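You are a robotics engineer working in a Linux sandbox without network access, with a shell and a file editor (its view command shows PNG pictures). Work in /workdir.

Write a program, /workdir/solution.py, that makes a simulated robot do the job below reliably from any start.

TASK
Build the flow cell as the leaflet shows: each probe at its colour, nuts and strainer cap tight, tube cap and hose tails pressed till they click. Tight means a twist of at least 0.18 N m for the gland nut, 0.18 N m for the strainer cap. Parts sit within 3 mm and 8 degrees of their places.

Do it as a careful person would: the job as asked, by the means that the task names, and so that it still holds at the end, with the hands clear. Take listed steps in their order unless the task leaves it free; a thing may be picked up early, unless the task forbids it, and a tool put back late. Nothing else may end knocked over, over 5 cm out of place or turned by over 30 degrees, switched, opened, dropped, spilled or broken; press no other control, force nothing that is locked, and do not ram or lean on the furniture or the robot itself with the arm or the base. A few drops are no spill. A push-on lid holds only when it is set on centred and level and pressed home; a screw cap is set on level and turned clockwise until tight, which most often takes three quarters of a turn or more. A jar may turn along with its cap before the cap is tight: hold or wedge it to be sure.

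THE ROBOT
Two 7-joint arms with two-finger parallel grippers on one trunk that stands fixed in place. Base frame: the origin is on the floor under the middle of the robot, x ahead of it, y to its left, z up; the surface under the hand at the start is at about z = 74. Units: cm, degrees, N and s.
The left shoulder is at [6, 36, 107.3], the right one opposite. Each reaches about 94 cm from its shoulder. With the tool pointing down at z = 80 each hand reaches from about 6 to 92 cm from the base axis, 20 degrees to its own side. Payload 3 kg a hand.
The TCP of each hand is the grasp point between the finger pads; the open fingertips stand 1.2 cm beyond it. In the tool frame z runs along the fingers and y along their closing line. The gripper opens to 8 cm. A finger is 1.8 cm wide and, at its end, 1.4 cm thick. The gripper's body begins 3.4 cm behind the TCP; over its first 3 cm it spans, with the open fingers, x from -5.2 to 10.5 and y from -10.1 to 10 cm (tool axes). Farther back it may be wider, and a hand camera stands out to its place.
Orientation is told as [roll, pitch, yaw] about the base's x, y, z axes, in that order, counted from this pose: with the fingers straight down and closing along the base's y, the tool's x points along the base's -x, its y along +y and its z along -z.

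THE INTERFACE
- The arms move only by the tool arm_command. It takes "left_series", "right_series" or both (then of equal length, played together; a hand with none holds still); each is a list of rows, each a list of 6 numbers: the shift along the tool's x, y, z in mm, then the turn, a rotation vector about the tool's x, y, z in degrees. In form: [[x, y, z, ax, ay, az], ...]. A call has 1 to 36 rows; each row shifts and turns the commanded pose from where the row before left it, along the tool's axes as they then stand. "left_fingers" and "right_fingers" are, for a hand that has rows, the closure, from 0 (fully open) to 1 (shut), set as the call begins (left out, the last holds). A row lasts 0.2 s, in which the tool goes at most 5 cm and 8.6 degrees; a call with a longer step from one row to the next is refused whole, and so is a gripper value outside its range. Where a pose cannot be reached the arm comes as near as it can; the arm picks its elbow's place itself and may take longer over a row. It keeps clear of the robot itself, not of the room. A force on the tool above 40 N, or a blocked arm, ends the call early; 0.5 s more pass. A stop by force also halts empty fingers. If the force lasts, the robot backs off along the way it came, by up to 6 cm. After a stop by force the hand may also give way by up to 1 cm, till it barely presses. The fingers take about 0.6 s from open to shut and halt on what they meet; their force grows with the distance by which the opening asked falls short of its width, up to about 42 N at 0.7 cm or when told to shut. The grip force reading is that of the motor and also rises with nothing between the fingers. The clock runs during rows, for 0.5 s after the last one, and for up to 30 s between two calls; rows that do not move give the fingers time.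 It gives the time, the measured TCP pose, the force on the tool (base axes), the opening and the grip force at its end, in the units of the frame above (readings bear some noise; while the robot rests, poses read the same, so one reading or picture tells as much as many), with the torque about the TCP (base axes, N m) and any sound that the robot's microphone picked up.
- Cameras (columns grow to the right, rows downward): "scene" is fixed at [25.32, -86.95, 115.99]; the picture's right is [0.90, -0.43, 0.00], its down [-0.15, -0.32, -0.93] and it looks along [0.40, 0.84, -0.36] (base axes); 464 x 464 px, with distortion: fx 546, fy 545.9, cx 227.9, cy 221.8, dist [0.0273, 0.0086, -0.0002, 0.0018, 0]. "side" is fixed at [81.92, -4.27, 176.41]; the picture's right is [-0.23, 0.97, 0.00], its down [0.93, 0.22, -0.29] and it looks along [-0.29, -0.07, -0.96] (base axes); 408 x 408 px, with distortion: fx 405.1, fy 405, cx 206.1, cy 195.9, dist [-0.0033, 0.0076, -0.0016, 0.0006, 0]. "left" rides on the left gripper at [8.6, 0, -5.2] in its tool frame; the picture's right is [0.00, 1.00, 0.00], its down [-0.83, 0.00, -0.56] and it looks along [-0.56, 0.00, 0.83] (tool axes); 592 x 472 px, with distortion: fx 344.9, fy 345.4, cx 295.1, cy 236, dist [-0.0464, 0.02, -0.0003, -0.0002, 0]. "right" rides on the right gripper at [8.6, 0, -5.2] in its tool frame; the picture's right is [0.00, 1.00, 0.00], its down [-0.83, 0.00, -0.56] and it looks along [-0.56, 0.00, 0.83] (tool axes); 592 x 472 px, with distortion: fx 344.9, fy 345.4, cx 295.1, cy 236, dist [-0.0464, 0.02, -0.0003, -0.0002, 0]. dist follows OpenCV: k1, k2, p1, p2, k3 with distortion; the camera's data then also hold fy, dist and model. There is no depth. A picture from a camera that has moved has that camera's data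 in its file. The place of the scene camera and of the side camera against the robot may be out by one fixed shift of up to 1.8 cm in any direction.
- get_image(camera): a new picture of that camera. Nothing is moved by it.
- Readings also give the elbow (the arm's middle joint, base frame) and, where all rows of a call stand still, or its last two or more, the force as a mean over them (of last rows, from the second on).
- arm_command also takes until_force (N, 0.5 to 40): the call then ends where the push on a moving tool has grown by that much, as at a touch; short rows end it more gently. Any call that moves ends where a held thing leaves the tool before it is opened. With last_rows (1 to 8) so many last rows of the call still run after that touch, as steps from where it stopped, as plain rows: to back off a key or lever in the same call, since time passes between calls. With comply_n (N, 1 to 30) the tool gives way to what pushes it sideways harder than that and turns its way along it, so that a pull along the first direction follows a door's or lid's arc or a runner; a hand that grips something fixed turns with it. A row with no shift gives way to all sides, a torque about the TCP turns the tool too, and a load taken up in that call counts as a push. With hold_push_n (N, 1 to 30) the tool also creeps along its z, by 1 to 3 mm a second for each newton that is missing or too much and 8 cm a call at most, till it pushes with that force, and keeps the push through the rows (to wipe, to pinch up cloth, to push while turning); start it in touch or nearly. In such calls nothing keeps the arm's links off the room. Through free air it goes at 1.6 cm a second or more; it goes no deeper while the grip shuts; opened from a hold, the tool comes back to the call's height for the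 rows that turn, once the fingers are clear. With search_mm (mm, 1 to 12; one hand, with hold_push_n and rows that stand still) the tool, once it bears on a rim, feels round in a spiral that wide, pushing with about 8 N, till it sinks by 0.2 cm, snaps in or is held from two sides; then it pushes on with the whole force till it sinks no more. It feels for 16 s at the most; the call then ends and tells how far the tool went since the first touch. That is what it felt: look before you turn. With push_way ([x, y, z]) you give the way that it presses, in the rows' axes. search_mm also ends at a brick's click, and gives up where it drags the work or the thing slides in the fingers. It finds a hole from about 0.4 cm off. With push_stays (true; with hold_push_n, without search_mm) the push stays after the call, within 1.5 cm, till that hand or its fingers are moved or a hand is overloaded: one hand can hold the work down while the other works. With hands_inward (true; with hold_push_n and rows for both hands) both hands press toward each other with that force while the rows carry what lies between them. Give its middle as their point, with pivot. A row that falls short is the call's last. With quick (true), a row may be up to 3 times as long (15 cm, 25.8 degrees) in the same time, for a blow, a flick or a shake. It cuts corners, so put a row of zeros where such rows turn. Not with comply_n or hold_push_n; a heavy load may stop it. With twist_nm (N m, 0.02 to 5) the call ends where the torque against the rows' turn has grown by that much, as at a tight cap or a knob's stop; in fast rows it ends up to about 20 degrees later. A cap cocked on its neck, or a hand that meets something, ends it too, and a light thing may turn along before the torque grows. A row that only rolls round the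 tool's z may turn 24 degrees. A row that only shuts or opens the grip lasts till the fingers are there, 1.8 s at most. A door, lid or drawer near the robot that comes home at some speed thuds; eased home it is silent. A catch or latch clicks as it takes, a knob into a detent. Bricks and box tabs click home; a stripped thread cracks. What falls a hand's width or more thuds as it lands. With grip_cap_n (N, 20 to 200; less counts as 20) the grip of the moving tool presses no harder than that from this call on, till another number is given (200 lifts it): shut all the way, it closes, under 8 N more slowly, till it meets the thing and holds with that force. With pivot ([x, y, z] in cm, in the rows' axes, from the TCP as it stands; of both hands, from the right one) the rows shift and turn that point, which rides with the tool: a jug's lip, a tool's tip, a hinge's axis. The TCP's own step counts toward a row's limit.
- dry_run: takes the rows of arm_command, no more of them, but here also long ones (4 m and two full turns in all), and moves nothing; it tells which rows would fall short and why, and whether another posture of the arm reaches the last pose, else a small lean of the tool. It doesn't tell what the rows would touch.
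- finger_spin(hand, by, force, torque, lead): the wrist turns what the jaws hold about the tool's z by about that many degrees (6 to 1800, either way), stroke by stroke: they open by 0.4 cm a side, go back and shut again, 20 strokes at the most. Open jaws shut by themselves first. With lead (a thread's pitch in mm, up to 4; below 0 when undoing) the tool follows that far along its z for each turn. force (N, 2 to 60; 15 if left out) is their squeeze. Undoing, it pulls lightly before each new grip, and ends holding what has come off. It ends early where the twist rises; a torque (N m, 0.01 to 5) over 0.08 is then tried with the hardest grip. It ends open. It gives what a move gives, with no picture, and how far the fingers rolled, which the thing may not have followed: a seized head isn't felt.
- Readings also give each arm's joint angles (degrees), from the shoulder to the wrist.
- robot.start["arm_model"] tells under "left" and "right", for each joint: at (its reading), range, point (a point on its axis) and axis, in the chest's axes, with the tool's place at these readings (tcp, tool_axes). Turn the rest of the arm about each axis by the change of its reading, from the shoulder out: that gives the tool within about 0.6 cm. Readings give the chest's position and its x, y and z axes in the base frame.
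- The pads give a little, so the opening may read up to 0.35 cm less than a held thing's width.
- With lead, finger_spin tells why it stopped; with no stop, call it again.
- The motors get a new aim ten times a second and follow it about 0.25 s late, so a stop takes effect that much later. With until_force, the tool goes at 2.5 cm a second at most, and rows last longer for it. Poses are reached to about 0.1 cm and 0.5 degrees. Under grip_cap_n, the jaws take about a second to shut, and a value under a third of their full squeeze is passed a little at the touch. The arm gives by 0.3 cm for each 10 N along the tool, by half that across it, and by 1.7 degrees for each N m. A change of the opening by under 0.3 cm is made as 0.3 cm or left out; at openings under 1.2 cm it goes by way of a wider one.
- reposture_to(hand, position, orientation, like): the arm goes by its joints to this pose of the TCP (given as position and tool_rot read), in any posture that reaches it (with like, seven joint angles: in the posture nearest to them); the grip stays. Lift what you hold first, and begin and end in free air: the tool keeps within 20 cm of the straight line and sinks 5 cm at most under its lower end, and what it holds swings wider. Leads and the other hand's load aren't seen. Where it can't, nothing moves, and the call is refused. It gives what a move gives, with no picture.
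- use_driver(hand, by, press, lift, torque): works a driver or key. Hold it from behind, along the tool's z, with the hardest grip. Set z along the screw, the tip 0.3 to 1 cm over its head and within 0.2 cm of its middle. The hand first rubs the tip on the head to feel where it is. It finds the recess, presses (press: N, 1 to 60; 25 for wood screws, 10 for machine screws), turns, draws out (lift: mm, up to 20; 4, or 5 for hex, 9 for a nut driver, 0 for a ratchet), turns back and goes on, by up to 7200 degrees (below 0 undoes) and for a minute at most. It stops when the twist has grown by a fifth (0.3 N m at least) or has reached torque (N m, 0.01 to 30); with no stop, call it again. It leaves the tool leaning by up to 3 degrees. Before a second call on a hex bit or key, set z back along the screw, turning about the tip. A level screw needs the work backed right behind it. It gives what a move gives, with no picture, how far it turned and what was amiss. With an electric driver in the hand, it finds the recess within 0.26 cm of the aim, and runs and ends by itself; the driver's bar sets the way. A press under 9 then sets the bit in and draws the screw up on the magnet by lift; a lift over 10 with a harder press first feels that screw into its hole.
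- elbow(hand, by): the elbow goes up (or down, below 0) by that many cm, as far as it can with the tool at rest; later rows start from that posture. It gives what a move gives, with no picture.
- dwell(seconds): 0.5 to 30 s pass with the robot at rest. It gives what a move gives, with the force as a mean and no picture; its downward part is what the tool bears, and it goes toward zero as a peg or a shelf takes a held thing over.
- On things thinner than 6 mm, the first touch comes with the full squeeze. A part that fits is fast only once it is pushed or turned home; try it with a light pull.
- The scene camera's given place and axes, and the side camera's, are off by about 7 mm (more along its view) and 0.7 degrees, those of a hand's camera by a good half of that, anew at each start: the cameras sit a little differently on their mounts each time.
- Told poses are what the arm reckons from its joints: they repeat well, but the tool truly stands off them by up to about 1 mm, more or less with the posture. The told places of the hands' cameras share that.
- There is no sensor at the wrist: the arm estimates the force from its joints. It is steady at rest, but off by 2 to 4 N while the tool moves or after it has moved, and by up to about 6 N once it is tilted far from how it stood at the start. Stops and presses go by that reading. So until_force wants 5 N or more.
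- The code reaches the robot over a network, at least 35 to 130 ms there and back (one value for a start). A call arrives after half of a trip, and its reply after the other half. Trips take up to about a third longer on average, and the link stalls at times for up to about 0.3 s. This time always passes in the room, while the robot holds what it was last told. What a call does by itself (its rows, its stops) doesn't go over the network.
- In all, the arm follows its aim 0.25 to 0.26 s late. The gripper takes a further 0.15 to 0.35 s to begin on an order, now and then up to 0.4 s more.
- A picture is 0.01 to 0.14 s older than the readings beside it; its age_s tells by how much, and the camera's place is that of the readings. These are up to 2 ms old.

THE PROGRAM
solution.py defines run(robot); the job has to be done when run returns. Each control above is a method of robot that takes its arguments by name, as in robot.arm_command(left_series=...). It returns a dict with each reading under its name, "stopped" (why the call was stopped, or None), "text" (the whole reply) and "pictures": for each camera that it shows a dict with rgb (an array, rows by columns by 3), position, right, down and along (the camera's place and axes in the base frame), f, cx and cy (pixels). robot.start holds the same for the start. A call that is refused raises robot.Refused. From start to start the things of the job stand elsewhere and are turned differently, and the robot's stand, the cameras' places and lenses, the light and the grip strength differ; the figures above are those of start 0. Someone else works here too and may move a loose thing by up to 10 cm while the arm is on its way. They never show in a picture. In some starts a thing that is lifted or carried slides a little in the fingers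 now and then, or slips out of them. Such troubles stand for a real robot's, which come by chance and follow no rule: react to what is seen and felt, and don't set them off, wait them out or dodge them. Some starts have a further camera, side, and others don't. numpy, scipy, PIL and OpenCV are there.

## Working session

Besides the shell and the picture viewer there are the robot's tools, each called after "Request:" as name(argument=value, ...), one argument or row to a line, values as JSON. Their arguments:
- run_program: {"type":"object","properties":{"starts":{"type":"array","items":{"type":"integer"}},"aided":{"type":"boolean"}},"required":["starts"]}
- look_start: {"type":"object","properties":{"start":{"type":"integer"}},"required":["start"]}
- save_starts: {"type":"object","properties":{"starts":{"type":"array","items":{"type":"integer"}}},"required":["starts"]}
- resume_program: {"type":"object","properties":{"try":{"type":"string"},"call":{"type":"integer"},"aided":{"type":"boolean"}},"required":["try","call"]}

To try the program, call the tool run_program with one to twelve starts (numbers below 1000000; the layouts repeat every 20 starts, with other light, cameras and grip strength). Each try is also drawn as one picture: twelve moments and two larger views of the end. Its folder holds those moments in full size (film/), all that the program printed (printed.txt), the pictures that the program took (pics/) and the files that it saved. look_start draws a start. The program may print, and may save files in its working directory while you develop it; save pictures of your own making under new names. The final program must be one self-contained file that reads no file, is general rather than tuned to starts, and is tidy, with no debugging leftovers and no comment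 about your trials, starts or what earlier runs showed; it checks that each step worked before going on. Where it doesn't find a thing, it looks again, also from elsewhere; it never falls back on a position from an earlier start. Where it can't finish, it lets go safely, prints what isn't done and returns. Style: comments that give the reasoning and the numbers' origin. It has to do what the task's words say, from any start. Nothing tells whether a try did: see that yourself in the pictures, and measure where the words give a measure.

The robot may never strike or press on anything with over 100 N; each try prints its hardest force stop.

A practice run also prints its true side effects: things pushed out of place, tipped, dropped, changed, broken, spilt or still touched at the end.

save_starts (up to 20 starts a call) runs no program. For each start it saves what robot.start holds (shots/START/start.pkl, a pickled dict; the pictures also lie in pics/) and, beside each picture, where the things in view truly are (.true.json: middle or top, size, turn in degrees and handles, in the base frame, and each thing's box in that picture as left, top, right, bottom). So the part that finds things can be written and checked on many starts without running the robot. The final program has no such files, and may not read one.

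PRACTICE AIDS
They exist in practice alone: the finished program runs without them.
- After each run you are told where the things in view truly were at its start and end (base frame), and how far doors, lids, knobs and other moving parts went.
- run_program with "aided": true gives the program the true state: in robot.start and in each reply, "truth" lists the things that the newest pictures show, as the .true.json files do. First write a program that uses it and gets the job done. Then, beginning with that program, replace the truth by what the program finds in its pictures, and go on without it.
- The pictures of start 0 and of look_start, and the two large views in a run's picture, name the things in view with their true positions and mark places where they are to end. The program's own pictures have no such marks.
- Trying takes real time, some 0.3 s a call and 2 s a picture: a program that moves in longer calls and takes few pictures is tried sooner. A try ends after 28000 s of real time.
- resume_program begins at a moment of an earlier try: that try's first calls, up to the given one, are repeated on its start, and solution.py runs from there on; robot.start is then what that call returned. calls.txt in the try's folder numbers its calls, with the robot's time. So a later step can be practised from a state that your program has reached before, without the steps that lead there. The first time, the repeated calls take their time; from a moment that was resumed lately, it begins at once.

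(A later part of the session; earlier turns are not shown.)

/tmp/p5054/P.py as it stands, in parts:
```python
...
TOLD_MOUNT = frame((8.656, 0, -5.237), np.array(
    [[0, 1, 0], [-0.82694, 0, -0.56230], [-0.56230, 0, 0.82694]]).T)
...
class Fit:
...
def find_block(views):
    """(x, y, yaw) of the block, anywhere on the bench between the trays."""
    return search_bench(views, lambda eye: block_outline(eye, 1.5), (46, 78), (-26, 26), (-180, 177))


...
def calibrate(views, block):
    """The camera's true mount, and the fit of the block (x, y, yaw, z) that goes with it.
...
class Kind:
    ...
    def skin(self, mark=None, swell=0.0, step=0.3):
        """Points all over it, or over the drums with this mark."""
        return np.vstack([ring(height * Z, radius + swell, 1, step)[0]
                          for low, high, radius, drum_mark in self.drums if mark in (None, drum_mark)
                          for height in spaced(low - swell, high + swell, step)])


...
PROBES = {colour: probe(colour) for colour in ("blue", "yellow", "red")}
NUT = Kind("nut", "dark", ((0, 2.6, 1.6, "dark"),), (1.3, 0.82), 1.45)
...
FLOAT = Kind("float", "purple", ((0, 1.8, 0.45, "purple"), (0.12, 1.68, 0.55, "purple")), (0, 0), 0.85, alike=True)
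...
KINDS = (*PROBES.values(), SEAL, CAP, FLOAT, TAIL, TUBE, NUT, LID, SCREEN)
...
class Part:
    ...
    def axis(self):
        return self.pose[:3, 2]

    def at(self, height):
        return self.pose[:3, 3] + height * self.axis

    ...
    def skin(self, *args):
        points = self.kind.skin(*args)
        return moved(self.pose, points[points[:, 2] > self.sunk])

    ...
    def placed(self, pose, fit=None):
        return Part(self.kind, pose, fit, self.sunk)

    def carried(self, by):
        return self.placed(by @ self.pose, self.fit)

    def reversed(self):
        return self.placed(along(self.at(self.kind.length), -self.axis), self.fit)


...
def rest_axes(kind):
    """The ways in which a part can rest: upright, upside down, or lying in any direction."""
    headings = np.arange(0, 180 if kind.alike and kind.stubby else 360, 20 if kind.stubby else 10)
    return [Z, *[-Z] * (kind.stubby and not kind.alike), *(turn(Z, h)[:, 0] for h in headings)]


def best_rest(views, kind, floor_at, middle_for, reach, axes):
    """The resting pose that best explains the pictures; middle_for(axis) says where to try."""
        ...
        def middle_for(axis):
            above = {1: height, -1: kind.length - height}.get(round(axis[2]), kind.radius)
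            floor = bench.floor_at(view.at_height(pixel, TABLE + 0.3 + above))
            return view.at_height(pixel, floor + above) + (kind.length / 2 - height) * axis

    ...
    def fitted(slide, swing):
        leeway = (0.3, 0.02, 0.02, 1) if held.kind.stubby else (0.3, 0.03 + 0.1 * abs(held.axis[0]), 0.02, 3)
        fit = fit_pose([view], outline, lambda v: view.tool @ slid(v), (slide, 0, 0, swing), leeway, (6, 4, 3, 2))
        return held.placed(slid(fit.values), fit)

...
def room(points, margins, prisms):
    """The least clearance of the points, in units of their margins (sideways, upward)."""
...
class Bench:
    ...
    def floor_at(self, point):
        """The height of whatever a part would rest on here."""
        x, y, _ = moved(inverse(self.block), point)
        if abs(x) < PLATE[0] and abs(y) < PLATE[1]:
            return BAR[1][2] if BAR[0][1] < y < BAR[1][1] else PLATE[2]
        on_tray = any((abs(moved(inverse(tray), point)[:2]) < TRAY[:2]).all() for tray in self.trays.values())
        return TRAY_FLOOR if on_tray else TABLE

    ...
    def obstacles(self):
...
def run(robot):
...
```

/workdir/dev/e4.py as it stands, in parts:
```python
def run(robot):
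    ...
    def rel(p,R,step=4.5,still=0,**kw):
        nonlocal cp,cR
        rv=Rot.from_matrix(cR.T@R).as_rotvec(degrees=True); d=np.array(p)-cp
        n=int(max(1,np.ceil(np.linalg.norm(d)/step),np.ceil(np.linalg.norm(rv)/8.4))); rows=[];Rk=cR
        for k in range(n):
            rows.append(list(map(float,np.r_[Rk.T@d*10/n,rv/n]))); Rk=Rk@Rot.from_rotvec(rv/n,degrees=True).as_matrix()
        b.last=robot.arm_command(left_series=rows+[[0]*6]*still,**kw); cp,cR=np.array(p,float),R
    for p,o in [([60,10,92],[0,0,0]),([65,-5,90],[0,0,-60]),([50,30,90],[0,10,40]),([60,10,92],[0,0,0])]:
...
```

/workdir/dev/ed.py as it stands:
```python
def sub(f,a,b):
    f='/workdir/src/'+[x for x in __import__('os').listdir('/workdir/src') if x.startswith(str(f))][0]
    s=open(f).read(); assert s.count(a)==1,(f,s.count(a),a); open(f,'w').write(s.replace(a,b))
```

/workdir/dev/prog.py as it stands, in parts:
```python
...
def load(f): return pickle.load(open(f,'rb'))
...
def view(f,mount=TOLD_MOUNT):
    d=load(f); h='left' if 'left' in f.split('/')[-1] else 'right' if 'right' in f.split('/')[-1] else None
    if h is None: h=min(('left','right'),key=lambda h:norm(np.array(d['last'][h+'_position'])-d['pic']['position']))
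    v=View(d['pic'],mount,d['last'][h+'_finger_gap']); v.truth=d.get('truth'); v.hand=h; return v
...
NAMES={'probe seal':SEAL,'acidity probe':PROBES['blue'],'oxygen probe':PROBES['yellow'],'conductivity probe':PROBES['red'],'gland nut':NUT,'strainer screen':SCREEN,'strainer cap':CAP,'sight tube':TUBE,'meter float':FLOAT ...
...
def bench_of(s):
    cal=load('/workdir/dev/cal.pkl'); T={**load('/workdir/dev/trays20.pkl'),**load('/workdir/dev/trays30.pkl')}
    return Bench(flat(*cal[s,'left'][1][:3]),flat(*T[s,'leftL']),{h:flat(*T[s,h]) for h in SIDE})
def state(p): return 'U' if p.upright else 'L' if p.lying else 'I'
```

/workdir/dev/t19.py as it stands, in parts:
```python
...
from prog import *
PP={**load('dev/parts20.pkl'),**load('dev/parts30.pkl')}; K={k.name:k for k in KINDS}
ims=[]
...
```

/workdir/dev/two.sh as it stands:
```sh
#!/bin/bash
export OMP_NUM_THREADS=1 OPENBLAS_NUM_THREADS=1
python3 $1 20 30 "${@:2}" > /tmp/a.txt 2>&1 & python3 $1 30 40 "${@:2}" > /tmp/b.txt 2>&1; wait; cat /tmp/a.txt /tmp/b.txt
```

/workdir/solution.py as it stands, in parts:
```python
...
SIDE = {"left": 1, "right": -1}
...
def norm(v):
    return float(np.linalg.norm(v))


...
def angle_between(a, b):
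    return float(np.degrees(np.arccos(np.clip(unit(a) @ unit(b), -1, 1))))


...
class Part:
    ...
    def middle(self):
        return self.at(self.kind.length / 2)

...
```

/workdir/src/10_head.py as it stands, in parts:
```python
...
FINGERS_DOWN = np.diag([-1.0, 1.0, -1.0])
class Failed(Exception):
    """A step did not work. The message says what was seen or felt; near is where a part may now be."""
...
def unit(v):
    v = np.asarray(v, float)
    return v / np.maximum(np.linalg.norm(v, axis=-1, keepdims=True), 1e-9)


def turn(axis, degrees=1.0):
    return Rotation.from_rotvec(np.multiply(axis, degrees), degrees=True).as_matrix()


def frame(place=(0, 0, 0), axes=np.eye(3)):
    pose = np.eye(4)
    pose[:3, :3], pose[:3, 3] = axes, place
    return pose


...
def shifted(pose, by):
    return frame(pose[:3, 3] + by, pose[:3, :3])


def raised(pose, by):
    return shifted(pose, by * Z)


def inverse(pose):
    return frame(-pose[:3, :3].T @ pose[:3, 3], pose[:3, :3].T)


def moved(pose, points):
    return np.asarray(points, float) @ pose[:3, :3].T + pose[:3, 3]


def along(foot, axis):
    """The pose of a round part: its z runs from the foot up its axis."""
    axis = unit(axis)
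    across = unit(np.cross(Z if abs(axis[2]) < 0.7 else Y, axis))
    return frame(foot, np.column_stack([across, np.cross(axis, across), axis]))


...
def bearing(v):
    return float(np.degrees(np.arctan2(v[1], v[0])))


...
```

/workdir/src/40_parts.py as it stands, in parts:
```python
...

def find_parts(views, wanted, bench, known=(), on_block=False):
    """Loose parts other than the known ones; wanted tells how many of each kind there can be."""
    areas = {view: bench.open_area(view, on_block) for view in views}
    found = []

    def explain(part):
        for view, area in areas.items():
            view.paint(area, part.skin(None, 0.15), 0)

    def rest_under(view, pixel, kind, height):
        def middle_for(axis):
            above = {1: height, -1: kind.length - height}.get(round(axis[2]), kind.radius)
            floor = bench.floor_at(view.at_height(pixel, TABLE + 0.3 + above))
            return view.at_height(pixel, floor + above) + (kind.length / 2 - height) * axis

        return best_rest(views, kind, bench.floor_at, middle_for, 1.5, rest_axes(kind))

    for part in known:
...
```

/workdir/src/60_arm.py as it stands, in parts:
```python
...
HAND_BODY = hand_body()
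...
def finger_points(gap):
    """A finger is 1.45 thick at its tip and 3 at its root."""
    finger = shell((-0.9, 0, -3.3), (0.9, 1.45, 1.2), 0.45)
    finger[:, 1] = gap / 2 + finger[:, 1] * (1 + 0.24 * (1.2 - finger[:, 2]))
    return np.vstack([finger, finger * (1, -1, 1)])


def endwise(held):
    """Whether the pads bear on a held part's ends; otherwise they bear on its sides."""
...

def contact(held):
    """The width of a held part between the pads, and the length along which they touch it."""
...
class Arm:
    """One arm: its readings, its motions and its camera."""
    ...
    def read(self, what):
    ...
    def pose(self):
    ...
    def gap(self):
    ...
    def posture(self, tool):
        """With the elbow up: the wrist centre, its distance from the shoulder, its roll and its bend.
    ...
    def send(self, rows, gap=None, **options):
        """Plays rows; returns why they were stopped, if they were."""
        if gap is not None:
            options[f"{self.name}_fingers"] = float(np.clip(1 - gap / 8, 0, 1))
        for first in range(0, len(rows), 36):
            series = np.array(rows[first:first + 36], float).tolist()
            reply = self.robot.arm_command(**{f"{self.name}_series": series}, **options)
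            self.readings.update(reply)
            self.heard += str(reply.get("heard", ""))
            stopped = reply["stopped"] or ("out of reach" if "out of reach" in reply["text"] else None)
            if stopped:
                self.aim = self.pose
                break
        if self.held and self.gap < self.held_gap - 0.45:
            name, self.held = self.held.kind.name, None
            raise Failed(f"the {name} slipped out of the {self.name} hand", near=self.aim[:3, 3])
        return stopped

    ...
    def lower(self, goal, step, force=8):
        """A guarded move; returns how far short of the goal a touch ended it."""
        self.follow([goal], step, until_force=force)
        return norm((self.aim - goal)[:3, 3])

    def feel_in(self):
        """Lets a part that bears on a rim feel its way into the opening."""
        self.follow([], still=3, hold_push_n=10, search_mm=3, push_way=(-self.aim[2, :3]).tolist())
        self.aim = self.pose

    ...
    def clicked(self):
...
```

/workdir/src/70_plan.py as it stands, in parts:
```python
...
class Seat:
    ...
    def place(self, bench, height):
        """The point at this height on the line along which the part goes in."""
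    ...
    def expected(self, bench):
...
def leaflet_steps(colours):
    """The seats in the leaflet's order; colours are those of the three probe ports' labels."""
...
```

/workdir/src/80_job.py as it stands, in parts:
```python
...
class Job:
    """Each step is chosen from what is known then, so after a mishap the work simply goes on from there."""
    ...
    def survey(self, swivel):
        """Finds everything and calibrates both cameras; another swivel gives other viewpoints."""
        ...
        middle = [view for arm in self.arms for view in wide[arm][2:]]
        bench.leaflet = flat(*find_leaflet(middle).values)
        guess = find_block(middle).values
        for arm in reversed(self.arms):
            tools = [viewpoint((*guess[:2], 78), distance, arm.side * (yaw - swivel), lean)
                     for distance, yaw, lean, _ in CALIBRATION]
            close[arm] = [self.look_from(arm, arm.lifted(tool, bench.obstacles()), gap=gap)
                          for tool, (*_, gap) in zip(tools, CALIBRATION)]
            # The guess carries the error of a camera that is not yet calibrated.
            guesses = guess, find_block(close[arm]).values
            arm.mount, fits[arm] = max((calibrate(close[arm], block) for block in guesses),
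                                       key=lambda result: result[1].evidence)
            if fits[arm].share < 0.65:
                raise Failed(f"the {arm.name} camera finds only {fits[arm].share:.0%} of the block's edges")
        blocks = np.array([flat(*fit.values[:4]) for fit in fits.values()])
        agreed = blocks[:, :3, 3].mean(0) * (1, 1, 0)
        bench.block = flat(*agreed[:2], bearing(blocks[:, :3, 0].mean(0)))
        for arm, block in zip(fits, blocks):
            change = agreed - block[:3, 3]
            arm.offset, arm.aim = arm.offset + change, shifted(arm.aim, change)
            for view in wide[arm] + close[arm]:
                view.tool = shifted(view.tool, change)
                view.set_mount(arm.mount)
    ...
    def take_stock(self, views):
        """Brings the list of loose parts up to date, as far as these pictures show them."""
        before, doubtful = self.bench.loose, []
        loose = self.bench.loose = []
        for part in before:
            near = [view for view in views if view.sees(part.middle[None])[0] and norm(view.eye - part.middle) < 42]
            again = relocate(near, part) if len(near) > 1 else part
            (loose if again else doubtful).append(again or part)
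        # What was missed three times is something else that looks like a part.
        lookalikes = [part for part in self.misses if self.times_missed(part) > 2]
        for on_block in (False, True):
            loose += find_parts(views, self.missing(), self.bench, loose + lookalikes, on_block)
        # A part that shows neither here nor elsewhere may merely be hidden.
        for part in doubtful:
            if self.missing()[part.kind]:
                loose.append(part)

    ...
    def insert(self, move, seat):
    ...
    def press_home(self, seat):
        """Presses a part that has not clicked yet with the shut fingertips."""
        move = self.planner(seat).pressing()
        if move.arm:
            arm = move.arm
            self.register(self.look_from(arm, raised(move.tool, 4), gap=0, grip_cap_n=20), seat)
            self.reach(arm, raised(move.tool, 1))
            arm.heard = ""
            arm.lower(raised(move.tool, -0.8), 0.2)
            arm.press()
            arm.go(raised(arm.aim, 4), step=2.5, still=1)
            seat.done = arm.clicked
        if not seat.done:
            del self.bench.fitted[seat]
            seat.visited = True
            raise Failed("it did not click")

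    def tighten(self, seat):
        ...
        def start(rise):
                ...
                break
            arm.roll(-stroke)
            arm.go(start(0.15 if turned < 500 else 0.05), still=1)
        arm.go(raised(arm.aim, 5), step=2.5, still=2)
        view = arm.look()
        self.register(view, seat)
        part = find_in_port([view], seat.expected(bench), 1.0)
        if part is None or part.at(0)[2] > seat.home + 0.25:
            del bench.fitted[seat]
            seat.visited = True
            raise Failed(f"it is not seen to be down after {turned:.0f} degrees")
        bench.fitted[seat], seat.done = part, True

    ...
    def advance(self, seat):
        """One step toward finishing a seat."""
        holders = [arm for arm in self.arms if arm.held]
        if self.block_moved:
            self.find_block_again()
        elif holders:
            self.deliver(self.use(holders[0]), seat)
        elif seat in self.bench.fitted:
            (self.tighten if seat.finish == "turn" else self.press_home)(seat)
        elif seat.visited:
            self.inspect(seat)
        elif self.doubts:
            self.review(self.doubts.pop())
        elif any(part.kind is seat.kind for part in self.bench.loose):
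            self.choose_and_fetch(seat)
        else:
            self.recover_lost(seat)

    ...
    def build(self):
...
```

```bash
cd /workdir
cat > dev/t20.py <<'EOF'
"""Job.survey replayed on stored pictures"""
from prog import *
class Rb: 
    Refused=KeyError
for s in range(int(sys.argv[1]),int(sys.argv[2])):
    r=Rb(); r.start=start(s); J=Job(r); T=[t for t in r.start['truth'] if t['name'] in NAMES]
    names=[f'{h}_s{i}' for h in SIDE for i in range(4)]+[f'{h}_c{i}' for h in ('right','left') for i in range(3)]
    def look_from(arm,tool,**k): J.arm=arm; return view(f'data/{s}/{names.pop(0)}.pkl')
    J.look_from=look_from; t0=time.time()
    try: J.survey(0)
    except Failed as e: print(s,'FAILED',e); continue
    blk=[t for t in r.start['truth'] if t['name']=='flow cell block'][0]
    F=J.bench.loose; line=f'{s} {time.time()-t0:.0f}s blk {(J.bench.block[:2,3]-blk["centre"][:2]).round(2)} off {J.arms[0].offset.round(2)} {[q.port for q in J.seats[3:6]]}'
    used=set(); worst=0
    for t in T:
        c=[p for p in F if p.kind is NAMES[t['name']] and norm(p.middle-t['centre'])<1]
        if not c: line+=f' MISS {t["name"]} {t["centre"]}'; continue
        p=c[0]; used.add(p); worst=max(worst,norm(p.middle-t['centre'])); tilt=angle_between(p.axis,Z)
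        if abs(tilt-t['tilt'])>8 or norm(p.middle-t['centre'])>.35: line+=f' OFF {t["name"]} {tilt:.0f}/{t["tilt"]} {p.middle-t["centre"]}'
    for p in F:
        if p not in used: line+=f' +{p.kind.name} {state(p)} {p.middle.round(1)} {p.fit.share:.2f}'
    print(line,f'worst {worst:.2f} n={len(F)} minshare {min((round(float(p.fit.share),2),p.kind.name) for p in F)}',flush=True)
EOF
(dev/two.sh dev/t20.py > /tmp/t20.txt 2>&1 &) ; grep -n "stopped\|heard" runs/006_start2/printed.txt | head -20; head -30 runs/006_start2/calls.txt; ls runs/006_start2/pics | head -5; python3 -c "
import pickle; d=pickle.load(open('/workdir/data/20/left_c1.pkl','rb')); print(d['last'].keys()); print({k:v for k,v in d['pic'].items() if k!='rgb'}); print(d['last']['text'])"
```

```text
6:  down         t32 [ 0.01 -0.04 -0.01] [0.1, 0.0, 0.1] F [-0.1, 0.1, 1.4] T [0.12, 0.1, 0.06] gap 1.66 17.7 stopped in row 6 (left hand): the force on the tool changed by as much as was asked; the commanded pose now lies on the row's line, as far along as the tool got {'stopped in row 6 (left hand)': "the force on the tool changed by as much as was asked; the commanded pose now lies on the row's line, as far along as the tool got"}
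7:  search       t37 [-0.22 -0.12 -0.68] [0.1, 0.0, 0.1] F [0.5, -0.9, 2.1] T [0.17, 0.0, -0.08] gap 1.66 17.5 stopped in row 3 (left hand): it sank and bears again, or is held from two sides; the commanded pose is now the measured one {'the left tool went since the first touch': [-0.26, -0.08, -0.67], 'stopped in row 3 (left hand)': 'it sank and bears again, or is held from two sides; the commanded pose is now the measured one'}
9:  press        t44 [ 0.03 -0.01  0.93] [0.1, -0.1, 0.1] F [0.4, -0.6, 1.6] T [0.14, 0.08, 0.04] gap 0.0 0.1 stopped in row 13 (left hand): the force on the tool changed by as much as was asked; the commanded pose now lies on the row's line, as far along as the tool got {'stopped in row 13 (left hand)': "the force on the tool changed by as much as was asked; the commanded pose now lies on the row's line, as far along as the tool got"}
15:  down         t61 [ 0.07 -0.07 -0.34] [0.0, -0.1, -0.2] F [1.1, -0.5, 0.8] T [0.11, 0.15, -0.03] gap 1.63 17.2 stopped in row 6 (left hand): the force on the tool changed by as much as was asked; the commanded pose now lies on the row's line, as far along as the tool got {'stopped in row 6 (left hand)': "the force on the tool changed by as much as was asked; the commanded pose now lies on the row's line, as far along as the tool got"}
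17:  press        t68 [-0.03  0.07  0.94] [0.2, 0.2, 0.1] F [1.0, -1.2, 1.2] T [0.16, 0.12, -0.1] gap 0.0 3.3 stopped in row 12 (left hand): the force on the tool changed by as much as was asked; the commanded pose now lies on the row's line, as far along as the tool got {'stopped in row 12 (left hand)': "the force on the tool changed by as much as was asked; the commanded pose now lies on the row's line, as far along as the tool got"}
25:  press        t90 [-0.04 -0.    0.94] [0.4, 0.3, -0.2] F [0.9, 0.6, 1.4] T [0.0, 0.08, -0.04] gap 0.0 0.1 stopped in row 12 (left hand): the force on the tool changed by as much as was asked; the commanded pose now lies on the row's line, as far along as the tool got {'stopped in row 12 (left hand)': "the force on the tool changed by as much as was asked; the commanded pose now lies on the row's line, as far along as the tool got"}
31:  down         t110 [ 0.15 -0.09 -3.94] [-0.3, -0.3, 0.1] F [0.5, 0.3, 0.8] T [0.05, 0.11, -0.09] gap 1.5 35.9 stopped in row 33 (left hand): the force on the tool changed by as much as was asked; the commanded pose now lies on the row's line, as far along as the tool got {'stopped in row 33 (left hand)': "the force on the tool changed by as much as was asked; the commanded pose now lies on the row's line, as far along as the tool got"}
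32:  press        t113 [ 0.15 -0.09 -3.94] [-0.2, -0.3, 0.1] F [0.4, 0.3, 1.2] T [-0.01, 0.02, -0.09] gap 1.5 35.9 stopped in row 9 (left hand): the force on the tool changed by as much as was asked; the commanded pose now lies on the row's line, as far along as the tool got {'stopped in row 9 (left hand)': "the force on the tool changed by as much as was asked; the commanded pose now lies on the row's line, as far along as the tool got"}
38:  down         t133 [ 0.04 -0.05 -3.89] [0.1, 0.2, 0.1] F [0.8, -0.3, 1.3] T [0.22, 0.21, -0.03] gap 1.5 36.0 stopped in row 32 (left hand): the force on the tool changed by as much as was asked; the commanded pose now lies on the row's line, as far along as the tool got {'stopped in row 32 (left hand)': "the force on the tool changed by as much as was asked; the commanded pose now lies on the row's line, as far along as the tool got"}
39:  press        t136 [ 0.05 -0.06 -3.89] [0.2, 0.2, 0.1] F [0.8, 0.3, 1.4] T [0.05, 0.25, 0.05] gap 1.5 35.6 stopped in row 9 (left hand): the force on the tool changed by as much as was asked; the commanded pose now lies on the row's line, as far along as the tool got {'stopped in row 9 (left hand)': "the force on the tool changed by as much as was asked; the commanded pose now lies on the row's line, as far along as the tool got"}
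45:  down         t158 [-0.15  0.05 -3.99] [-0.2, 0.0, 0.0] F [0.7, -1.6, 0.9] T [0.16, 0.2, 0.06] gap 1.5 36.1 stopped in row 32 (left hand): the force on the tool changed by as much as was asked; the commanded pose now lies on the row's line, as far along as the tool got {'stopped in row 32 (left hand)': "the force on the tool changed by as much as was asked; the commanded pose now lies on the row's line, as far along as the tool got"}
46:  press        t160 [-0.15  0.05 -3.99] [-0.2, 0.1, 0.0] F [0.2, -1.3, 1.6] T [0.11, 0.22, 0.05] gap 1.5 35.8 stopped in row 9 (left hand): the force on the tool changed by as much as was asked; the commanded pose now lies on the row's line, as far along as the tool got {'stopped in row 9 (left hand)': "the force on the tool changed by as much as was asked; the commanded pose now lies on the row's line, as far along as the tool got"}
53:  down         t185 [-0.02 -0.14 -5.77] [-0.1, -0.2, -0.2] F [1.8, -3.0, 0.9] T [-0.09, 0.27, -0.07] gap 3.04 36.2 stopped in row 35 (left hand): the force on the tool changed by as much as was asked; the commanded pose now lies on the row's line, as far along as the tool got {'stopped in row 35 (left hand)': "the force on the tool changed by as much as was asked; the commanded pose now lies on the row's line, as far along as the tool got"}
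62:  down         t289 [-0.06 -0.1  -2.7 ] [-0.1, -0.4, -0.4] F [0.7, -0.6, 1.4] T [0.28, 0.12, -0.12] gap 3.04 35.8 stopped in row 20 (left hand): the force on the tool changed by as much as was asked; the commanded pose now lies on the row's line, as far along as the tool got {'stopped in row 20 (left hand)': "the force on the tool changed by as much as was asked; the commanded pose now lies on the row's line, as far along as the tool got"}
85:  down         t448 [ 0.02 -0.02 -3.76] [-0.1, -0.1, -0.2] F [-1.1, -0.6, 2.6] T [0.12, -0.05, 0.09] gap 1.73 17.5 stopped in row 30 (right hand): the force on the tool changed by as much as was asked; the commanded pose now lies on the row's line, as far along as the tool got {'stopped in row 30 (right hand)': "the force on the tool changed by as much as was asked; the commanded pose now lies on the row's line, as far along as the tool got"}
91:  down         t468 [ 0.06 -0.01 -1.88] [0.2, 0.1, -0.1] F [-0.4, -0.9, 0.3] T [0.12, -0.05, -0.1] gap 3.26 35.6 stopped in row 19 (right hand): the force on the tool changed by as much as was asked; the commanded pose now lies on the row's line, as far along as the tool got {'stopped in row 19 (right hand)': "the force on the tool changed by as much as was asked; the commanded pose now lies on the row's line, as far along as the tool got"}
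99:  down         t618 [ 0.01 -0.05 -3.03] [0.2, 0.0, 0.1] F [-0.4, -1.2, 1.9] T [0.26, 0.0, 0.24] gap 1.98 36.1 stopped in row 26 (right hand): the force on the tool changed by as much as was asked; the commanded pose now lies on the row's line, as far along as the tool got {'stopped in row 26 (right hand)': "the force on the tool changed by as much as was asked; the commanded pose now lies on the row's line, as far along as the tool got"}
100:  press        t620 [ 0.01 -0.05 -3.03] [0.2, 0.0, 0.1] F [-0.9, -1.6, 2.3] T [0.25, 0.01, 0.19] gap 1.98 36.1 stopped in row 7 (right hand): the force on the tool changed by as much as was asked; the commanded pose now lies on the row's line, as far along as the tool got {'stopped in row 7 (right hand)': "the force on the tool changed by as much as was asked; the commanded pose now lies on the row's line, as far along as the tool got"}
114:  down         t657 [-0.01  0.05 -1.17] [-0.1, 0.0, 0.0] F [-0.7, -1.0, 2.5] T [0.16, -0.04, 0.01] gap 2.56 36.1 stopped in row 13 (right hand): the force on the tool changed by as much as was asked; the commanded pose now lies on the row's line, as far along as the tool got {'stopped in row 13 (right hand)': "the force on the tool changed by as much as was asked; the commanded pose now lies on the row's line, as far along as the tool got"}
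115:  press        t661 [ 0.07  0.03 -1.39] [-0.1, -0.5, 0.0] F [-0.2, -0.9, 3.3] T [0.15, -0.03, 0.07] gap 2.56 36.1 stopped in row 18 (right hand): the force on the tool changed by as much as was asked; the commanded pose now lies on the row's line, as far along as the tool got {'heard': 'snap', 'stopped in row 18 (right hand)': "the force on the tool changed by as much as was asked; the commanded pose now lies on the row's line, as far along as the tool got"}
1 2.0 s arm_command
2 4.7 s arm_command
3 4.8 s get_image
4 7.0 s arm_command
5 7.1 s get_image
6 9.3 s arm_command
7 9.4 s get_image
8 13.4 s arm_command
9 13.5 s get_image
10 18.8 s arm_command
11 20.2 s arm_command
12 20.3 s get_image
13 21.7 s arm_command
14 23.5 s arm_command
15 25.4 s arm_command
16 27.4 s arm_command
17 28.9 s arm_command
18 28.9 s get_image
19 30.1 s arm_command
20 32.0 s arm_command
21 37.3 s arm_command
22 38.5 s arm_command
23 39.6 s arm_command
24 39.7 s get_image
25 41.0 s arm_command
26 44.2 s arm_command
27 45.1 s arm_command
28 47.7 s arm_command
29 49.1 s arm_command
30 49.2 s get_image
000_left.json
000_left.png
000_right.json
000_right.png
000_scene.json
dict_keys(['stopped', 'text', 'time_s', 'left_position', 'left_tool_rot', 'left_ft_force', 'left_ft_torque', 'left_finger_gap', 'left_finger_force', 'left_joint angles', 'left_elbow', 'right_position', 'right_tool_rot', 'right_ft_force', 'right_ft_torque', 'right_finger_gap', 'right_finger_force', 'right_joint angles', 'right_elbow', "left joints allow a turn about the tool's z of", 'chest position', 'chest axes', 'truth'])
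{'position': array([ 61.11,  -7.73, 100.84]), 'right': array([ 1.    ,  0.0033, -0.0045]), 'down': array([ 0.0048, -0.9116,  0.411 ]), 'along': array([-0.0027, -0.411 , -0.9116]), 'f': 344.9, 'cx': 295.1, 'cy': 236.0, 'fy': 345.4, 'dist': array([-0.0464,  0.02  , -0.0003, -0.0002,  0.    ]), 'model': 'radial', 'age_s': 0.026}
time_s: 16.8
left_position: [61.09, -15.43, 94.18]
left_tool_rot: [-0.3, 10.0, -90.0]
left_ft_force: [0.7, 0.1, -0.1]
left_ft_torque: [-0.18, 0.08, 0.23]
left_finger_gap: 3.99
left_finger_force: 0.0
left_joint angles: [35.8, 53.9, 16.6, 55.0, -20.3, 80.6, -38.5]
left_elbow: [29.11, 16.4, 119.49]
right_position: [52.06, -49.92, 100.03]
right_tool_rot: [0.1, 0.0, -0.1]
right_ft_force: [-0.1, -2.2, 0.7]
right_ft_torque: [0.24, -0.11, -0.02]
right_finger_gap: 8.0
right_finger_force: 0.1
right_joint angles: [-5.5, -6.2, -11.2, 136.9, -1.5, 49.1, -15.6]
right_elbow: [10.4, -37.99, 139.6]
left joints allow a turn about the tool's z of: [180.0, -170.0]
chest position: [0.0, -0.0, 107.3]
chest axes: [[1.0, 0.0, 0.0], [0.0, 1.0, 0.0], [0.0, 0.0, 1.0]]
```

```bash
cd /workdir && cat > dev/mock.py <<'EOF'
"""kinematic mock with patched vision: python3 dev/mock.py 20 30 [fault rate] [seed] [v]"""
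from prog import *
import io,contextlib,traceback
PP={**load('dev/parts20.pkl'),**load('dev/parts30.pkl')}; K={k.name:k for k in KINDS}
RATE=float(sys.argv[3]) if len(sys.argv)>3 else 0; SEED=int(sys.argv[4]) if len(sys.argv)>4 else 0; VERB=len(sys.argv)>5
class FV:
    def __init__(s,pic,mount,gap,offset=0.): s.tool=shifted(pic['tool'],offset); s.set_mount(mount); s.hand=pic['hand']
    def set_mount(s,m): s.pose=s.tool@m; s.eye=s.pose[:3,3]
    def without(s,p): list(p); return s
    def sees(s,pts):
        c=moved(inverse(s.pose),pts); return (c[:,2]>1)&(abs(c[:,0])<.84*c[:,2])&(abs(c[:,1])<.67*c[:,2])
class World:
    class Refused(Exception): pass
    def __init__(w,s):
        w.rng=np.random.default_rng(s+1000*SEED); w.B=bench_of(s); w.B.loose=[Part(K[n],p) for n,p in PP[s]]; w.seats=leaflet_steps(['blue','yellow','red'])
        st=start(s); w.T={h:Arm(None,h,st).pose for h in SIDE}; w.gap={h:8. for h in SIDE}; w.held={h:None for h in SIDE}; w.t=0; w.force={h:np.zeros(3) for h in SIDE}
        w.turned=Counter(); w.clicked=set(); w.log=[]; w.pics=0; w.joints={h:st[h+'_joint angles'] for h in SIDE}; w.start=w.reply(None); w.sink=0
    def reply(w,stopped,**k):
        o=dict(stopped=stopped,text=str(stopped),time_s=w.t,**k)
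        for h in SIDE:
            o[h+'_position']=w.T[h][:3,3]+w.rng.normal(0,.01,3); o[h+'_tool_rot']=Rotation.from_matrix(w.T[h][:3,:3]@FINGERS_DOWN).as_euler('xyz',degrees=True)
            o[h+'_finger_gap']=w.gap[h]; o[h+'_ft_force']=w.force[h]+w.rng.normal(0,.5,3); o[h+'_joint angles']=w.joints[h]
        return o
    def get_image(w,camera): w.pics+=1; return dict(pictures={camera:dict(tool=w.T[camera].copy(),hand=camera)})
    def seat_under(w,p):
        if p.kind.alike and p.axis[2]<0: p=p.reversed()
        for q in w.seats:
            if q.kind is p.kind and q not in w.B.fitted and norm((q.place(w.B,80)-p.at(0))[:2])<.3 and p.axis[2]>.98 and (not q.mate or q.mate in w.B.fitted): return q,p
        return None,p
    def land(w,p,spread):
        q,p=w.seat_under(p)
        if q and p.at(0)[2]<q.entry:
            w.B.fitted[q]=Part(p.kind,frame(q.place(w.B,q.home if p.kind is FLOAT or q in w.clicked else 79.33 if p.kind is NUT else q.let_go))); return
        k=p.kind; tip=np.degrees(np.arctan2(k.drums[0][2],k.length/2))
        for i in range(200):
            m=p.middle+w.rng.normal(0,spread+i*.05,3); ax=p.axis if spread<.5 else unit(w.rng.normal(0,1,3))
            ax=Z if angle_between(ax,Z)<tip else -Z if k.stubby and angle_between(ax,-Z)<tip else unit(ax*(1,1,0))
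            if k.alike and ax[2]<0: ax=Z
            m[2]=w.B.floor_at(m)+(k.length/2 if ax[2] else k.radius); n=Part(k,along(m-k.length/2*ax,ax))
            if m[0]>44 and room(n.skin()+.03*Z,(1,1),w.B.obstacles())>0.005: break
        w.B.loose.append(n)
    def fingers(w,h,g):
        if g>w.gap[h]+.1 and w.held[h]:
            p=w.held[h]; w.held[h]=None
            if isinstance(p,Part) and not any(w.held.values()): w.land(p.carried(w.T[h]),.03)
        if w.held[h]: return
        if g<w.gap[h]:
            o=[x for x in SIDE if x!=h][0]
            for tag,p in [(p,p) for p in w.B.loose]+list(w.B.fitted.items())+([(None,w.held[o].carried(w.T[o]))] if isinstance(w.held[o],Part) else []):
                q=p.carried(inverse(w.T[h])); hh=np.clip((.5*Z-q.at(0))@q.axis,0,q.kind.length)
                if endwise(q): hh=q.kind.length/2
                if abs(q.at(hh)[1])>w.gap[h]/2 or norm(q.at(hh)[::2])>2: continue
                ax=Y*np.sign(q.axis[1]) if endwise(q) else unit(q.axis*(1,0,1)); q=q.placed(along(q.at(hh)*(1,0,1)-hh*ax,ax))
                if contact(q)[1]>0 and contact(q)[0]>g:
                    w.gap[h]=contact(q)[0]-.05
                    if isinstance(tag,Seat): w.held[h]=tag
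                    else:
                        w.held[h]=q
                        if tag: w.B.loose.remove(tag)
                    return
        w.gap[h]=g
    def arm_command(w,**k):
        h='left' if 'left_series' in k else 'right'; rows=k[h+'_series']; heard={}; assert 1<=len(rows)<=36; stop=None
        for r in rows:
            if norm(r[:3])>50 or norm(r[3:])>(24 if norm(r[3:5])<1e-9 else 8.6): raise w.Refused('long row')
        if h+'_fingers' in k: w.fingers(h,8*(1-k[h+'_fingers']))
        if 'search_mm' in k: w.T[h]=raised(w.T[h],-.3); w.t+=4; w.free=True; return w.reply('sank')
        rim=w.rng.random()<.3+RATE
        for r in rows:
            w.t+=.2; old=w.T[h]; new=old@frame(np.array(r[:3])/10,turn(r[3:])); p=w.held[h]
            if isinstance(p,Seat):
                w.turned[p]+=r[5]; w.B.fitted[p]=Part(p.kind,frame(p.place(w.B,p.home+.43*max(0,1-w.turned[p]/1000))))
                if w.turned[p]>1000: w.T[h]=new; stop='torque'; break
            floor=None; q=None
            if isinstance(p,Part):
                q,n=w.seat_under(p.carried(new)); o=p.carried(old); low=n.skin()[:,2].min()
                floor=(q.home if q in w.clicked or q.kind is FLOAT else 79.33 if q.kind is NUT else q.let_go) if q else w.B.floor_at(n.middle)
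                if q and rim and 'until_force' in k and o.skin()[:,2].min()>q.entry-.05 and q.kind not in PROBES.values(): floor=q.entry
            elif w.gap[h]<.3:
                low=moved(new,finger_points(0.))[:,2].min()
                for s,f in w.B.fitted.items():
                    if s.finish=='click' and norm((f.middle-new[:3,3])[:2])<1.5: q,floor=s,f.at(f.kind.length)[2]
            w.force[h]=np.zeros(3)
            if floor is not None and low<floor-1e-3:
                new=raised(new,floor-low)
                if 'until_force' in k: w.T[h]=new; stop='force'; w.sink=0; break
                w.sink+=floor-low; w.force[h]=Z*33*w.sink
                if q and q.finish=='click' and w.sink>.65 and w.rng.random()>3*RATE and q not in w.clicked:
                    w.clicked.add(q); heard=dict(heard='snap'); w.force[h]*=0
                    if q in w.B.fitted: w.B.fitted[q]=q.expected(w.B)
            w.T[h]=new
            if new[2,3]<92 or new[0,3]>66:
                c=room(moved(new,np.vstack([HAND_BODY,finger_points(round(w.gap[h]+.1,1))])),(1,1),w.B.obstacles())
                if c==0 and not p and w.gap[h]>.3:
                    w.log.append(f'HIT {h}{new[:3,3].round(0)}' if 'until_force' not in k else 'touch'); w.T[h]=old; stop='blocked'; break
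            if Arm(None,h,w.start).posture(new)[1]>72: w.log.append(f'REACH{new[:3,3].round(0)}')
            if isinstance(p,Part) and norm(r[:3])>15 and sum(map(bool,w.held.values()))==1 and w.rng.random()<RATE/12:
                if w.rng.random()<.5: w.held[h]=None; w.gap[h]=0; w.land(p.carried(new),3); w.log.append('slip:'+p.kind.name); stop='left the tool'; break
                n=p.carried(frame(-new[2,:3]*w.rng.uniform(.1,.5)*(1,0,1)))
                if contact(n)[1]>.2 and contact(n)[0]==contact(p)[0]: w.held[h]=n; w.log.append('slide')
            if not p and w.rng.random()<RATE/10 and r[2]>3:
                for n in w.B.loose:
                    if norm(n.middle-new[:3,3])<9: w.B.loose.remove(n); w.land(n,4 if n.lying else .49); w.log.append('moved:'+n.kind.name); break
        w.t+=.6; return w.reply(stop,**heard)
def patch(w):
    F=lambda v=None:Fit(np.array(v if v is not None else []),90,100); xyy=lambda T:[*T[:2,3],bearing(T[:3,0])]
    seen=lambda vs,p:any(v.sees(p.middle[None])[0] for v in vs)
    noisy=lambda p:Part(p.kind,shifted(p.pose,w.rng.normal(0,.02,3)),F())
    P.View=FV; P.find_leaflet=lambda v:F(xyy(w.B.leaflet)); P.find_block=lambda v:F(xyy(w.B.block)); P.find_tray=lambda v,s:F(xyy(w.B.trays[s]))
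    P.calibrate=lambda v,b:(TOLD_MOUNT,F([*xyy(w.B.block),0])); P.label_colours=lambda v,b:['blue','yellow','red']
    def find_parts(vs,want,b,known,on):
        want=Counter(want); o=[]
        for p in w.B.loose:
            if want[p.kind]>0 and seen(vs,p) and all(norm(p.middle-q.middle)>.7 for q in known) and w.rng.random()>RATE/2: o.append(noisy(p)); want[p.kind]-=1
        return o
    P.find_parts=find_parts
    P.relocate=lambda vs,p:next((noisy(q if q.axis@p.axis>0 else q.reversed()) for q in w.B.loose if q.kind is p.kind and seen(vs,q) and norm(q.middle-p.middle)<1.2 and (q.axis@p.axis>.9 or q.kind.alike and q.axis@p.axis<-.9) and w.rng.random()>RATE/3),None)
    def held(v,h):
        q=w.held[v.hand]; q=q if q.axis@h.axis>0 else q.reversed(); return Part(q.kind,shifted(q.pose,w.rng.normal(0,.02,3)*(1,0,1)),F())
    P.refit_held=held; P.refit=lambda vs,p,*a:p.placed(p.pose,F())
    def block(vs,b,near):
        assert vs[0].sees(moved(b,[near]))[0],'port out of view'; return w.B.block,F()
    P.refit_block=block
    P.find_in_port=lambda vs,p,d:next((noisy(q) for q in w.B.fitted.values() if q.kind is p.kind and seen(vs,q) and norm((q.middle-p.middle)[:2])<1 and w.rng.random()>RATE),None)
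for s in range(int(sys.argv[1]),int(sys.argv[2])):
    w=World(s); patch(w); t0=time.time(); buf=io.StringIO()
    try:
        with contextlib.redirect_stdout(buf): P.run(w)
    except Exception: print(traceback.format_exc()[-900:])
    out=buf.getvalue().strip().split('\n'); ok=len(w.B.fitted)==16 and len(w.clicked)==3 and sum(t>1000 for t in w.turned.values())==4
    print(s-20,'OK' if ok else 'BAD',f'sim {w.t:.0f}s cpu {time.time()-t0:.0f}s pics {w.pics} msgs {len(out)-1}',dict(Counter(w.log)),out[-1][:100],flush=True)
    if VERB or not ok or (RATE==0 and len(out)>1): print('   '+'\n   '.join(f'{n}x {l}' for l,n in Counter(out[:-1]).items()))
EOF
sleep 200; cat /tmp/a.txt /tmp/b.txt; python3 dev/mock.py 20 22
```

```text
20 174s blk [0.01 0.03] off [ 0.07 -0.07  0.15] [0, 1, 2] +hose tail L [ 59.2 -36.7  75.5] 0.80 worst 0.22 n=16 minshare (0.55, 'red probe')
30 226s blk [-0.02  0.1 ] off [0.1  0.03 0.14] [0, 1, 2] +hose tail L [ 55.2 -18.1  75.5] 0.76 worst 0.21 n=16 minshare (0.56, 'yellow probe')
0 BAD sim 463s cpu 20s pics 89 msgs 43 {} Not done: the nut at probe port 1; the nut at probe port 2; the nut at probe port 3; the screen at t
   1x At the nut at probe port 1: the fingers shut to 1.4 cm, but the nut is 3.2 wide
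   39x At the nut at probe port 1: the fingers shut to 1.9 cm, but the nut is 3.2 wide
   2x At the nut at probe port 1: there is no room to turn it
   1x Stopping: the nut at probe port 1 could not be finished.
1 BAD sim 555s cpu 18s pics 94 msgs 43 {} Not done: the nut at probe port 1; the nut at probe port 2; the nut at probe port 3; the screen at t
   1x At the nut at probe port 1: the fingers shut to 1.4 cm, but the nut is 3.2 wide
   41x At the nut at probe port 1: the fingers shut to 1.9 cm, but the nut is 3.2 wide
   1x Stopping: the nut at probe port 1 could not be finished.
```

```bash
cd /workdir && pkill -f t20.py; python3 - <<'EOF'
import sys; sys.path.insert(0,'dev'); from ed import sub
sub(80,'''            seat.done = arm.clicked
        if not seat.done:
            del self.bench.fitted[seat]
            seat.visited = True
            raise Failed("it did not click")
''','''            seat.done = arm.clicked
        if not seat.done:
            raise Failed("it did not click")
''')
sub(80,'''            del bench.fitted[seat]
            seat.visited = True
            raise Failed(f"it is not seen''','''            raise Failed(f"it is not seen''')
sub(80,'''            (self.tighten if seat.finish == "turn" else self.press_home)(seat)
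''','''            try:
                (self.tighten if seat.finish == "turn" else self.press_home)(seat)
            finally:
                if not seat.done:
                    del self.bench.fitted[seat]
                    seat.visited = True
''')
sub(40,'''        return best_rest(views, kind, bench.floor_at, middle_for, 1.5, rest_axes(kind))
''','''        place = middle_for(Z)
        return best_rest(showing(views, place) or [view], kind, bench.floor_at, middle_for, 1.5, rest_axes(kind))
''')
sub(40,'''def find_parts(views''','''def showing(views, place):
    """The three nearest views of a place; from beyond 50 cm the parts are too small."""
    near = [view for view in views if view.sees(place[None])[0] and norm(view.eye - place) < 50]
    return sorted(near, key=lambda view: norm(view.eye - place))[:3]


def find_parts(views''')
sub(80,'''            near = [view for view in views if view.sees(part.middle[None])[0] and norm(view.eye - part.middle) < 42]
''','''            near = showing(views, part.middle)
''')
s=open('dev/mock.py').read()
s=s.replace("+list(w.B.fitted.items())+","+list(w.B.fitted.items())[::-1]+"); open('dev/mock.py','w').write(s)
EOF
(OMP_NUM_THREADS=1 python3 -m cProfile -s cumtime dev/t20.py 20 21 2>&1 | head -40 > /tmp/prof.txt &) ; OMP_NUM_THREADS=1 python3 dev/mock.py 20 24; cat /tmp/prof.txt
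```

```text
0 BAD sim 690s cpu 25s pics 107 msgs 0 {} The flow cell is built.
   
1 BAD sim 696s cpu 17s pics 110 msgs 0 {} The flow cell is built.
   
2 BAD sim 675s cpu 11s pics 107 msgs 0 {} The flow cell is built.
   
3 BAD sim 699s cpu 13s pics 107 msgs 0 {} The flow cell is built.
   
```

```bash
cd /workdir && sed -i "s/'OK' if ok else 'BAD',/'OK' if ok else f'BAD {len(w.B.fitted)} {len(w.clicked)} {[round(t) for t in w.turned.values()]}',/" dev/mock.py && OMP_NUM_THREADS=1 python3 dev/mock.py 22 23; sleep 45; cat /tmp/prof.txt
```

```text
2 BAD 15 3 [1021, 1021, 1021, 1021] sim 675s cpu 10s pics 107 msgs 0 {} The flow cell is built.
   
20 100s blk [0.01 0.03] off [ 0.07 -0.07  0.15] [0, 1, 2] +hose tail L [ 59.2 -36.7  75.5] 0.80 worst 0.22 n=16 minshare (0.58, 'blue probe')
         20402350 function calls (20370575 primitive calls) in 99.953 seconds

   Ordered by: cumulative time

   ncalls  tottime  percall  cumtime  percall filename:lineno(function)
    386/1    0.005    0.000   99.963   99.963 {built-in method builtins.exec}
        1    0.003    0.003   99.963   99.963 t20.py:1(<module>)
        1    0.000    0.000   99.506   99.506 P.py:1682(survey)
     3007   17.650    0.006   75.300    0.025 P.py:295(sweep)
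        7    0.001    0.000   56.704    8.101 P.py:385(search_bench)
       49    0.231    0.005   55.964    1.142 P.py:390(likely)
        3    0.000    0.000   49.202   16.401 P.py:440(find_block)
        1    0.000    0.000   41.681   41.681 P.py:1726(take_stock)
        2    0.020    0.010   41.681   20.840 P.py:769(find_parts)
       81    0.006    0.000   39.954    0.493 P.py:778(rest_under)
       81    0.055    0.001   39.895    0.493 P.py:708(best_rest)
    26754   31.299    0.001   31.299    0.001 P.py:160(lens)
      766    0.986    0.001   19.554    0.026 P.py:328(fit_edges)
      758    0.008    0.000   18.772    0.025 P.py:370(fit_pose)
      716    0.006    0.000   18.198    0.025 P.py:662(refit)
    15669    0.208    0.000   16.522    0.001 P.py:289(traced)
    12515    1.064    0.000   13.859    0.001 P.py:559(outline)
     9796    1.091    0.000    8.712    0.001 P.py:212(nearest_edges)
    11262    0.021    0.000    8.419    0.001 einsumfunc.py:1057(einsum)
    11262    8.398    0.001    8.398    0.001 {built-in method numpy._core._multiarray_umath.c_einsum}
    65554    0.249    0.000    7.404    0.000 P.py:183(sample)
    65568    7.155    0.000    7.155    0.000 {remap}
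     6114    0.114    0.000    6.612    0.001 P.py:648(outline)
     9877    0.812    0.000    6.485    0.001 P.py:199(faint)
    12172    0.026    0.000    5.592    0.000 _function_base_impl.py:3936(median)
    12172    0.046    0.000    5.566    0.000 _function_base_impl.py:3857(_ureduce)
    12172    0.155    0.000    5.503    0.000 _function_base_impl.py:4025(_median)
    69640    0.836    0.000    5.393    0.000 P.py:258(ring)
    12172    0.020    0.000    4.904    0.000 fromnumeric.py:757(partition)
    12172    4.774    0.000    4.774    0.000 {method 'partition' of 'numpy.ndarray' objects}
    98139    1.396    0.000    4.649    0.000 numeric.py:1556(cross)
        2    0.000    0.000    3.971    1.985 P.py:529(find_leaflet)
        2    0.000    0.000    3.532    1.766 P.py:510(find_tray)
    92488    2.873    0.000    3.376    0.000 P.py:276(drum_entry)
```

```bash
cd /workdir && python3 - <<'EOF'
import sys; sys.path.insert(0,'dev'); from ed import sub
sub(80,'''            # The guess carries the error of a camera that is not yet calibrated.
            guesses = guess, find_block(close[arm]).values
            arm.mount, fits[arm] = max((calibrate(close[arm], block) for block in guesses),
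                                       key=lambda result: result[1].evidence)
            if fits[arm].share < 0.65:
                raise Failed(f"the {arm.name} camera finds only {fits[arm].share:.0%} of the block's edges")
''','''            mount, fit = calibrate(close[arm], guess)
            if fit.share < 0.75:
                mount, fit = calibrate(close[arm], find_block(close[arm]).values)
            if fit.share < 0.65:
                raise Failed(f"the {arm.name} camera finds only {fit.share:.0%} of the block's edges")
            arm.mount, fits[arm] = mount, fit
''')
EOF
sed -i "s/{len(w.B.fitted)} /{[str(q) for q in w.seats if q not in w.B.fitted]} /" dev/mock.py && OMP_NUM_THREADS=1 python3 dev/mock.py 22 23
```

```text
2 BAD ['the tube cap at the sight port'] 3 [1021, 1021, 1021, 1021] sim 675s cpu 10s pics 107 msgs 0 {} The flow cell is built.
   
```

```bash
cd /workdir && sed 's/^        k=p.kind; tip=/        print("LAND",p.kind.name,p.at(0),q,file=sys.stderr); k=p.kind; tip=/' dev/mock.py > dev/m2.py && OMP_NUM_THREADS=1 python3 dev/m2.py 22 23; rm dev/m2.py
```

```text
2 BAD ['the tube cap at the sight port'] 3 [1021, 1021, 1021, 1021] sim 675s cpu 10s pics 107 msgs 0 {} The flow cell is built.
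   LAND tube cap [45.65 -4.62 85.49] the tube cap at the sight port
```

```bash
cd /workdir && sed -i 's/if q and p.at(0)\[2\]<q.entry:/if q and (p.at(0)[2]<q.entry or q in w.clicked):/' dev/mock.py && timeout 560 dev/two.sh dev/mock.py 0 0 | cut -c1-260
```

```text
0 OK sim 690s cpu 22s pics 107 msgs 0 {} The flow cell is built.
1 OK sim 696s cpu 15s pics 110 msgs 0 {} The flow cell is built.
2 OK sim 675s cpu 10s pics 107 msgs 0 {} The flow cell is built.
3 OK sim 695s cpu 13s pics 107 msgs 0 {} The flow cell is built.
4 OK sim 749s cpu 23s pics 115 msgs 0 {} The flow cell is built.
5 OK sim 681s cpu 20s pics 107 msgs 0 {} The flow cell is built.
6 OK sim 652s cpu 16s pics 103 msgs 0 {} The flow cell is built.
7 OK sim 655s cpu 18s pics 103 msgs 0 {} The flow cell is built.
8 OK sim 664s cpu 13s pics 107 msgs 0 {} The flow cell is built.
9 OK sim 683s cpu 12s pics 107 msgs 0 {} The flow cell is built.
10 OK sim 648s cpu 13s pics 103 msgs 0 {'REACH[70. 13. 91.]': 2, 'REACH[70. 12. 91.]': 3, 'REACH[70. 12. 90.]': 1, 'REACH[70. 11. 90.]': 2} The flow cell is built.
11 OK sim 701s cpu 13s pics 110 msgs 0 {} The flow cell is built.
12 OK sim 707s cpu 20s pics 110 msgs 0 {} The flow cell is built.
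13 OK sim 686s cpu 11s pics 110 msgs 0 {'REACH[68. 11. 97.]': 1, 'REACH[69. 14. 96.]': 5, 'REACH[69. 14. 95.]': 2, 'REACH[70. 14. 95.]': 4, 'REACH[70. 14. 94.]': 5, 'REACH[70. 14. 93.]': 2, 'REACH[70. 14. 92.]': 2, 'REACH[70. 14. 91.]': 1, 'REACH[70. 14. 90.]'
14 OK sim 689s cpu 12s pics 106 msgs 0 {} The flow cell is built.
15 OK sim 679s cpu 37s pics 106 msgs 0 {} The flow cell is built.
16 OK sim 742s cpu 45s pics 115 msgs 1 {} The flow cell is built.
   1x At the hose tail at the in port: the fingers shut to 1.8 cm, but the hose tail is 1.0 wide
17 OK sim 685s cpu 17s pics 107 msgs 0 {} The flow cell is built.
18 OK sim 721s cpu 12s pics 107 msgs 0 {'REACH[69. -8. 96.]': 2, 'REACH[69. -8. 95.]': 6} The flow cell is built.
19 OK sim 703s cpu 21s pics 110 msgs 0 {} The flow cell is built.
```

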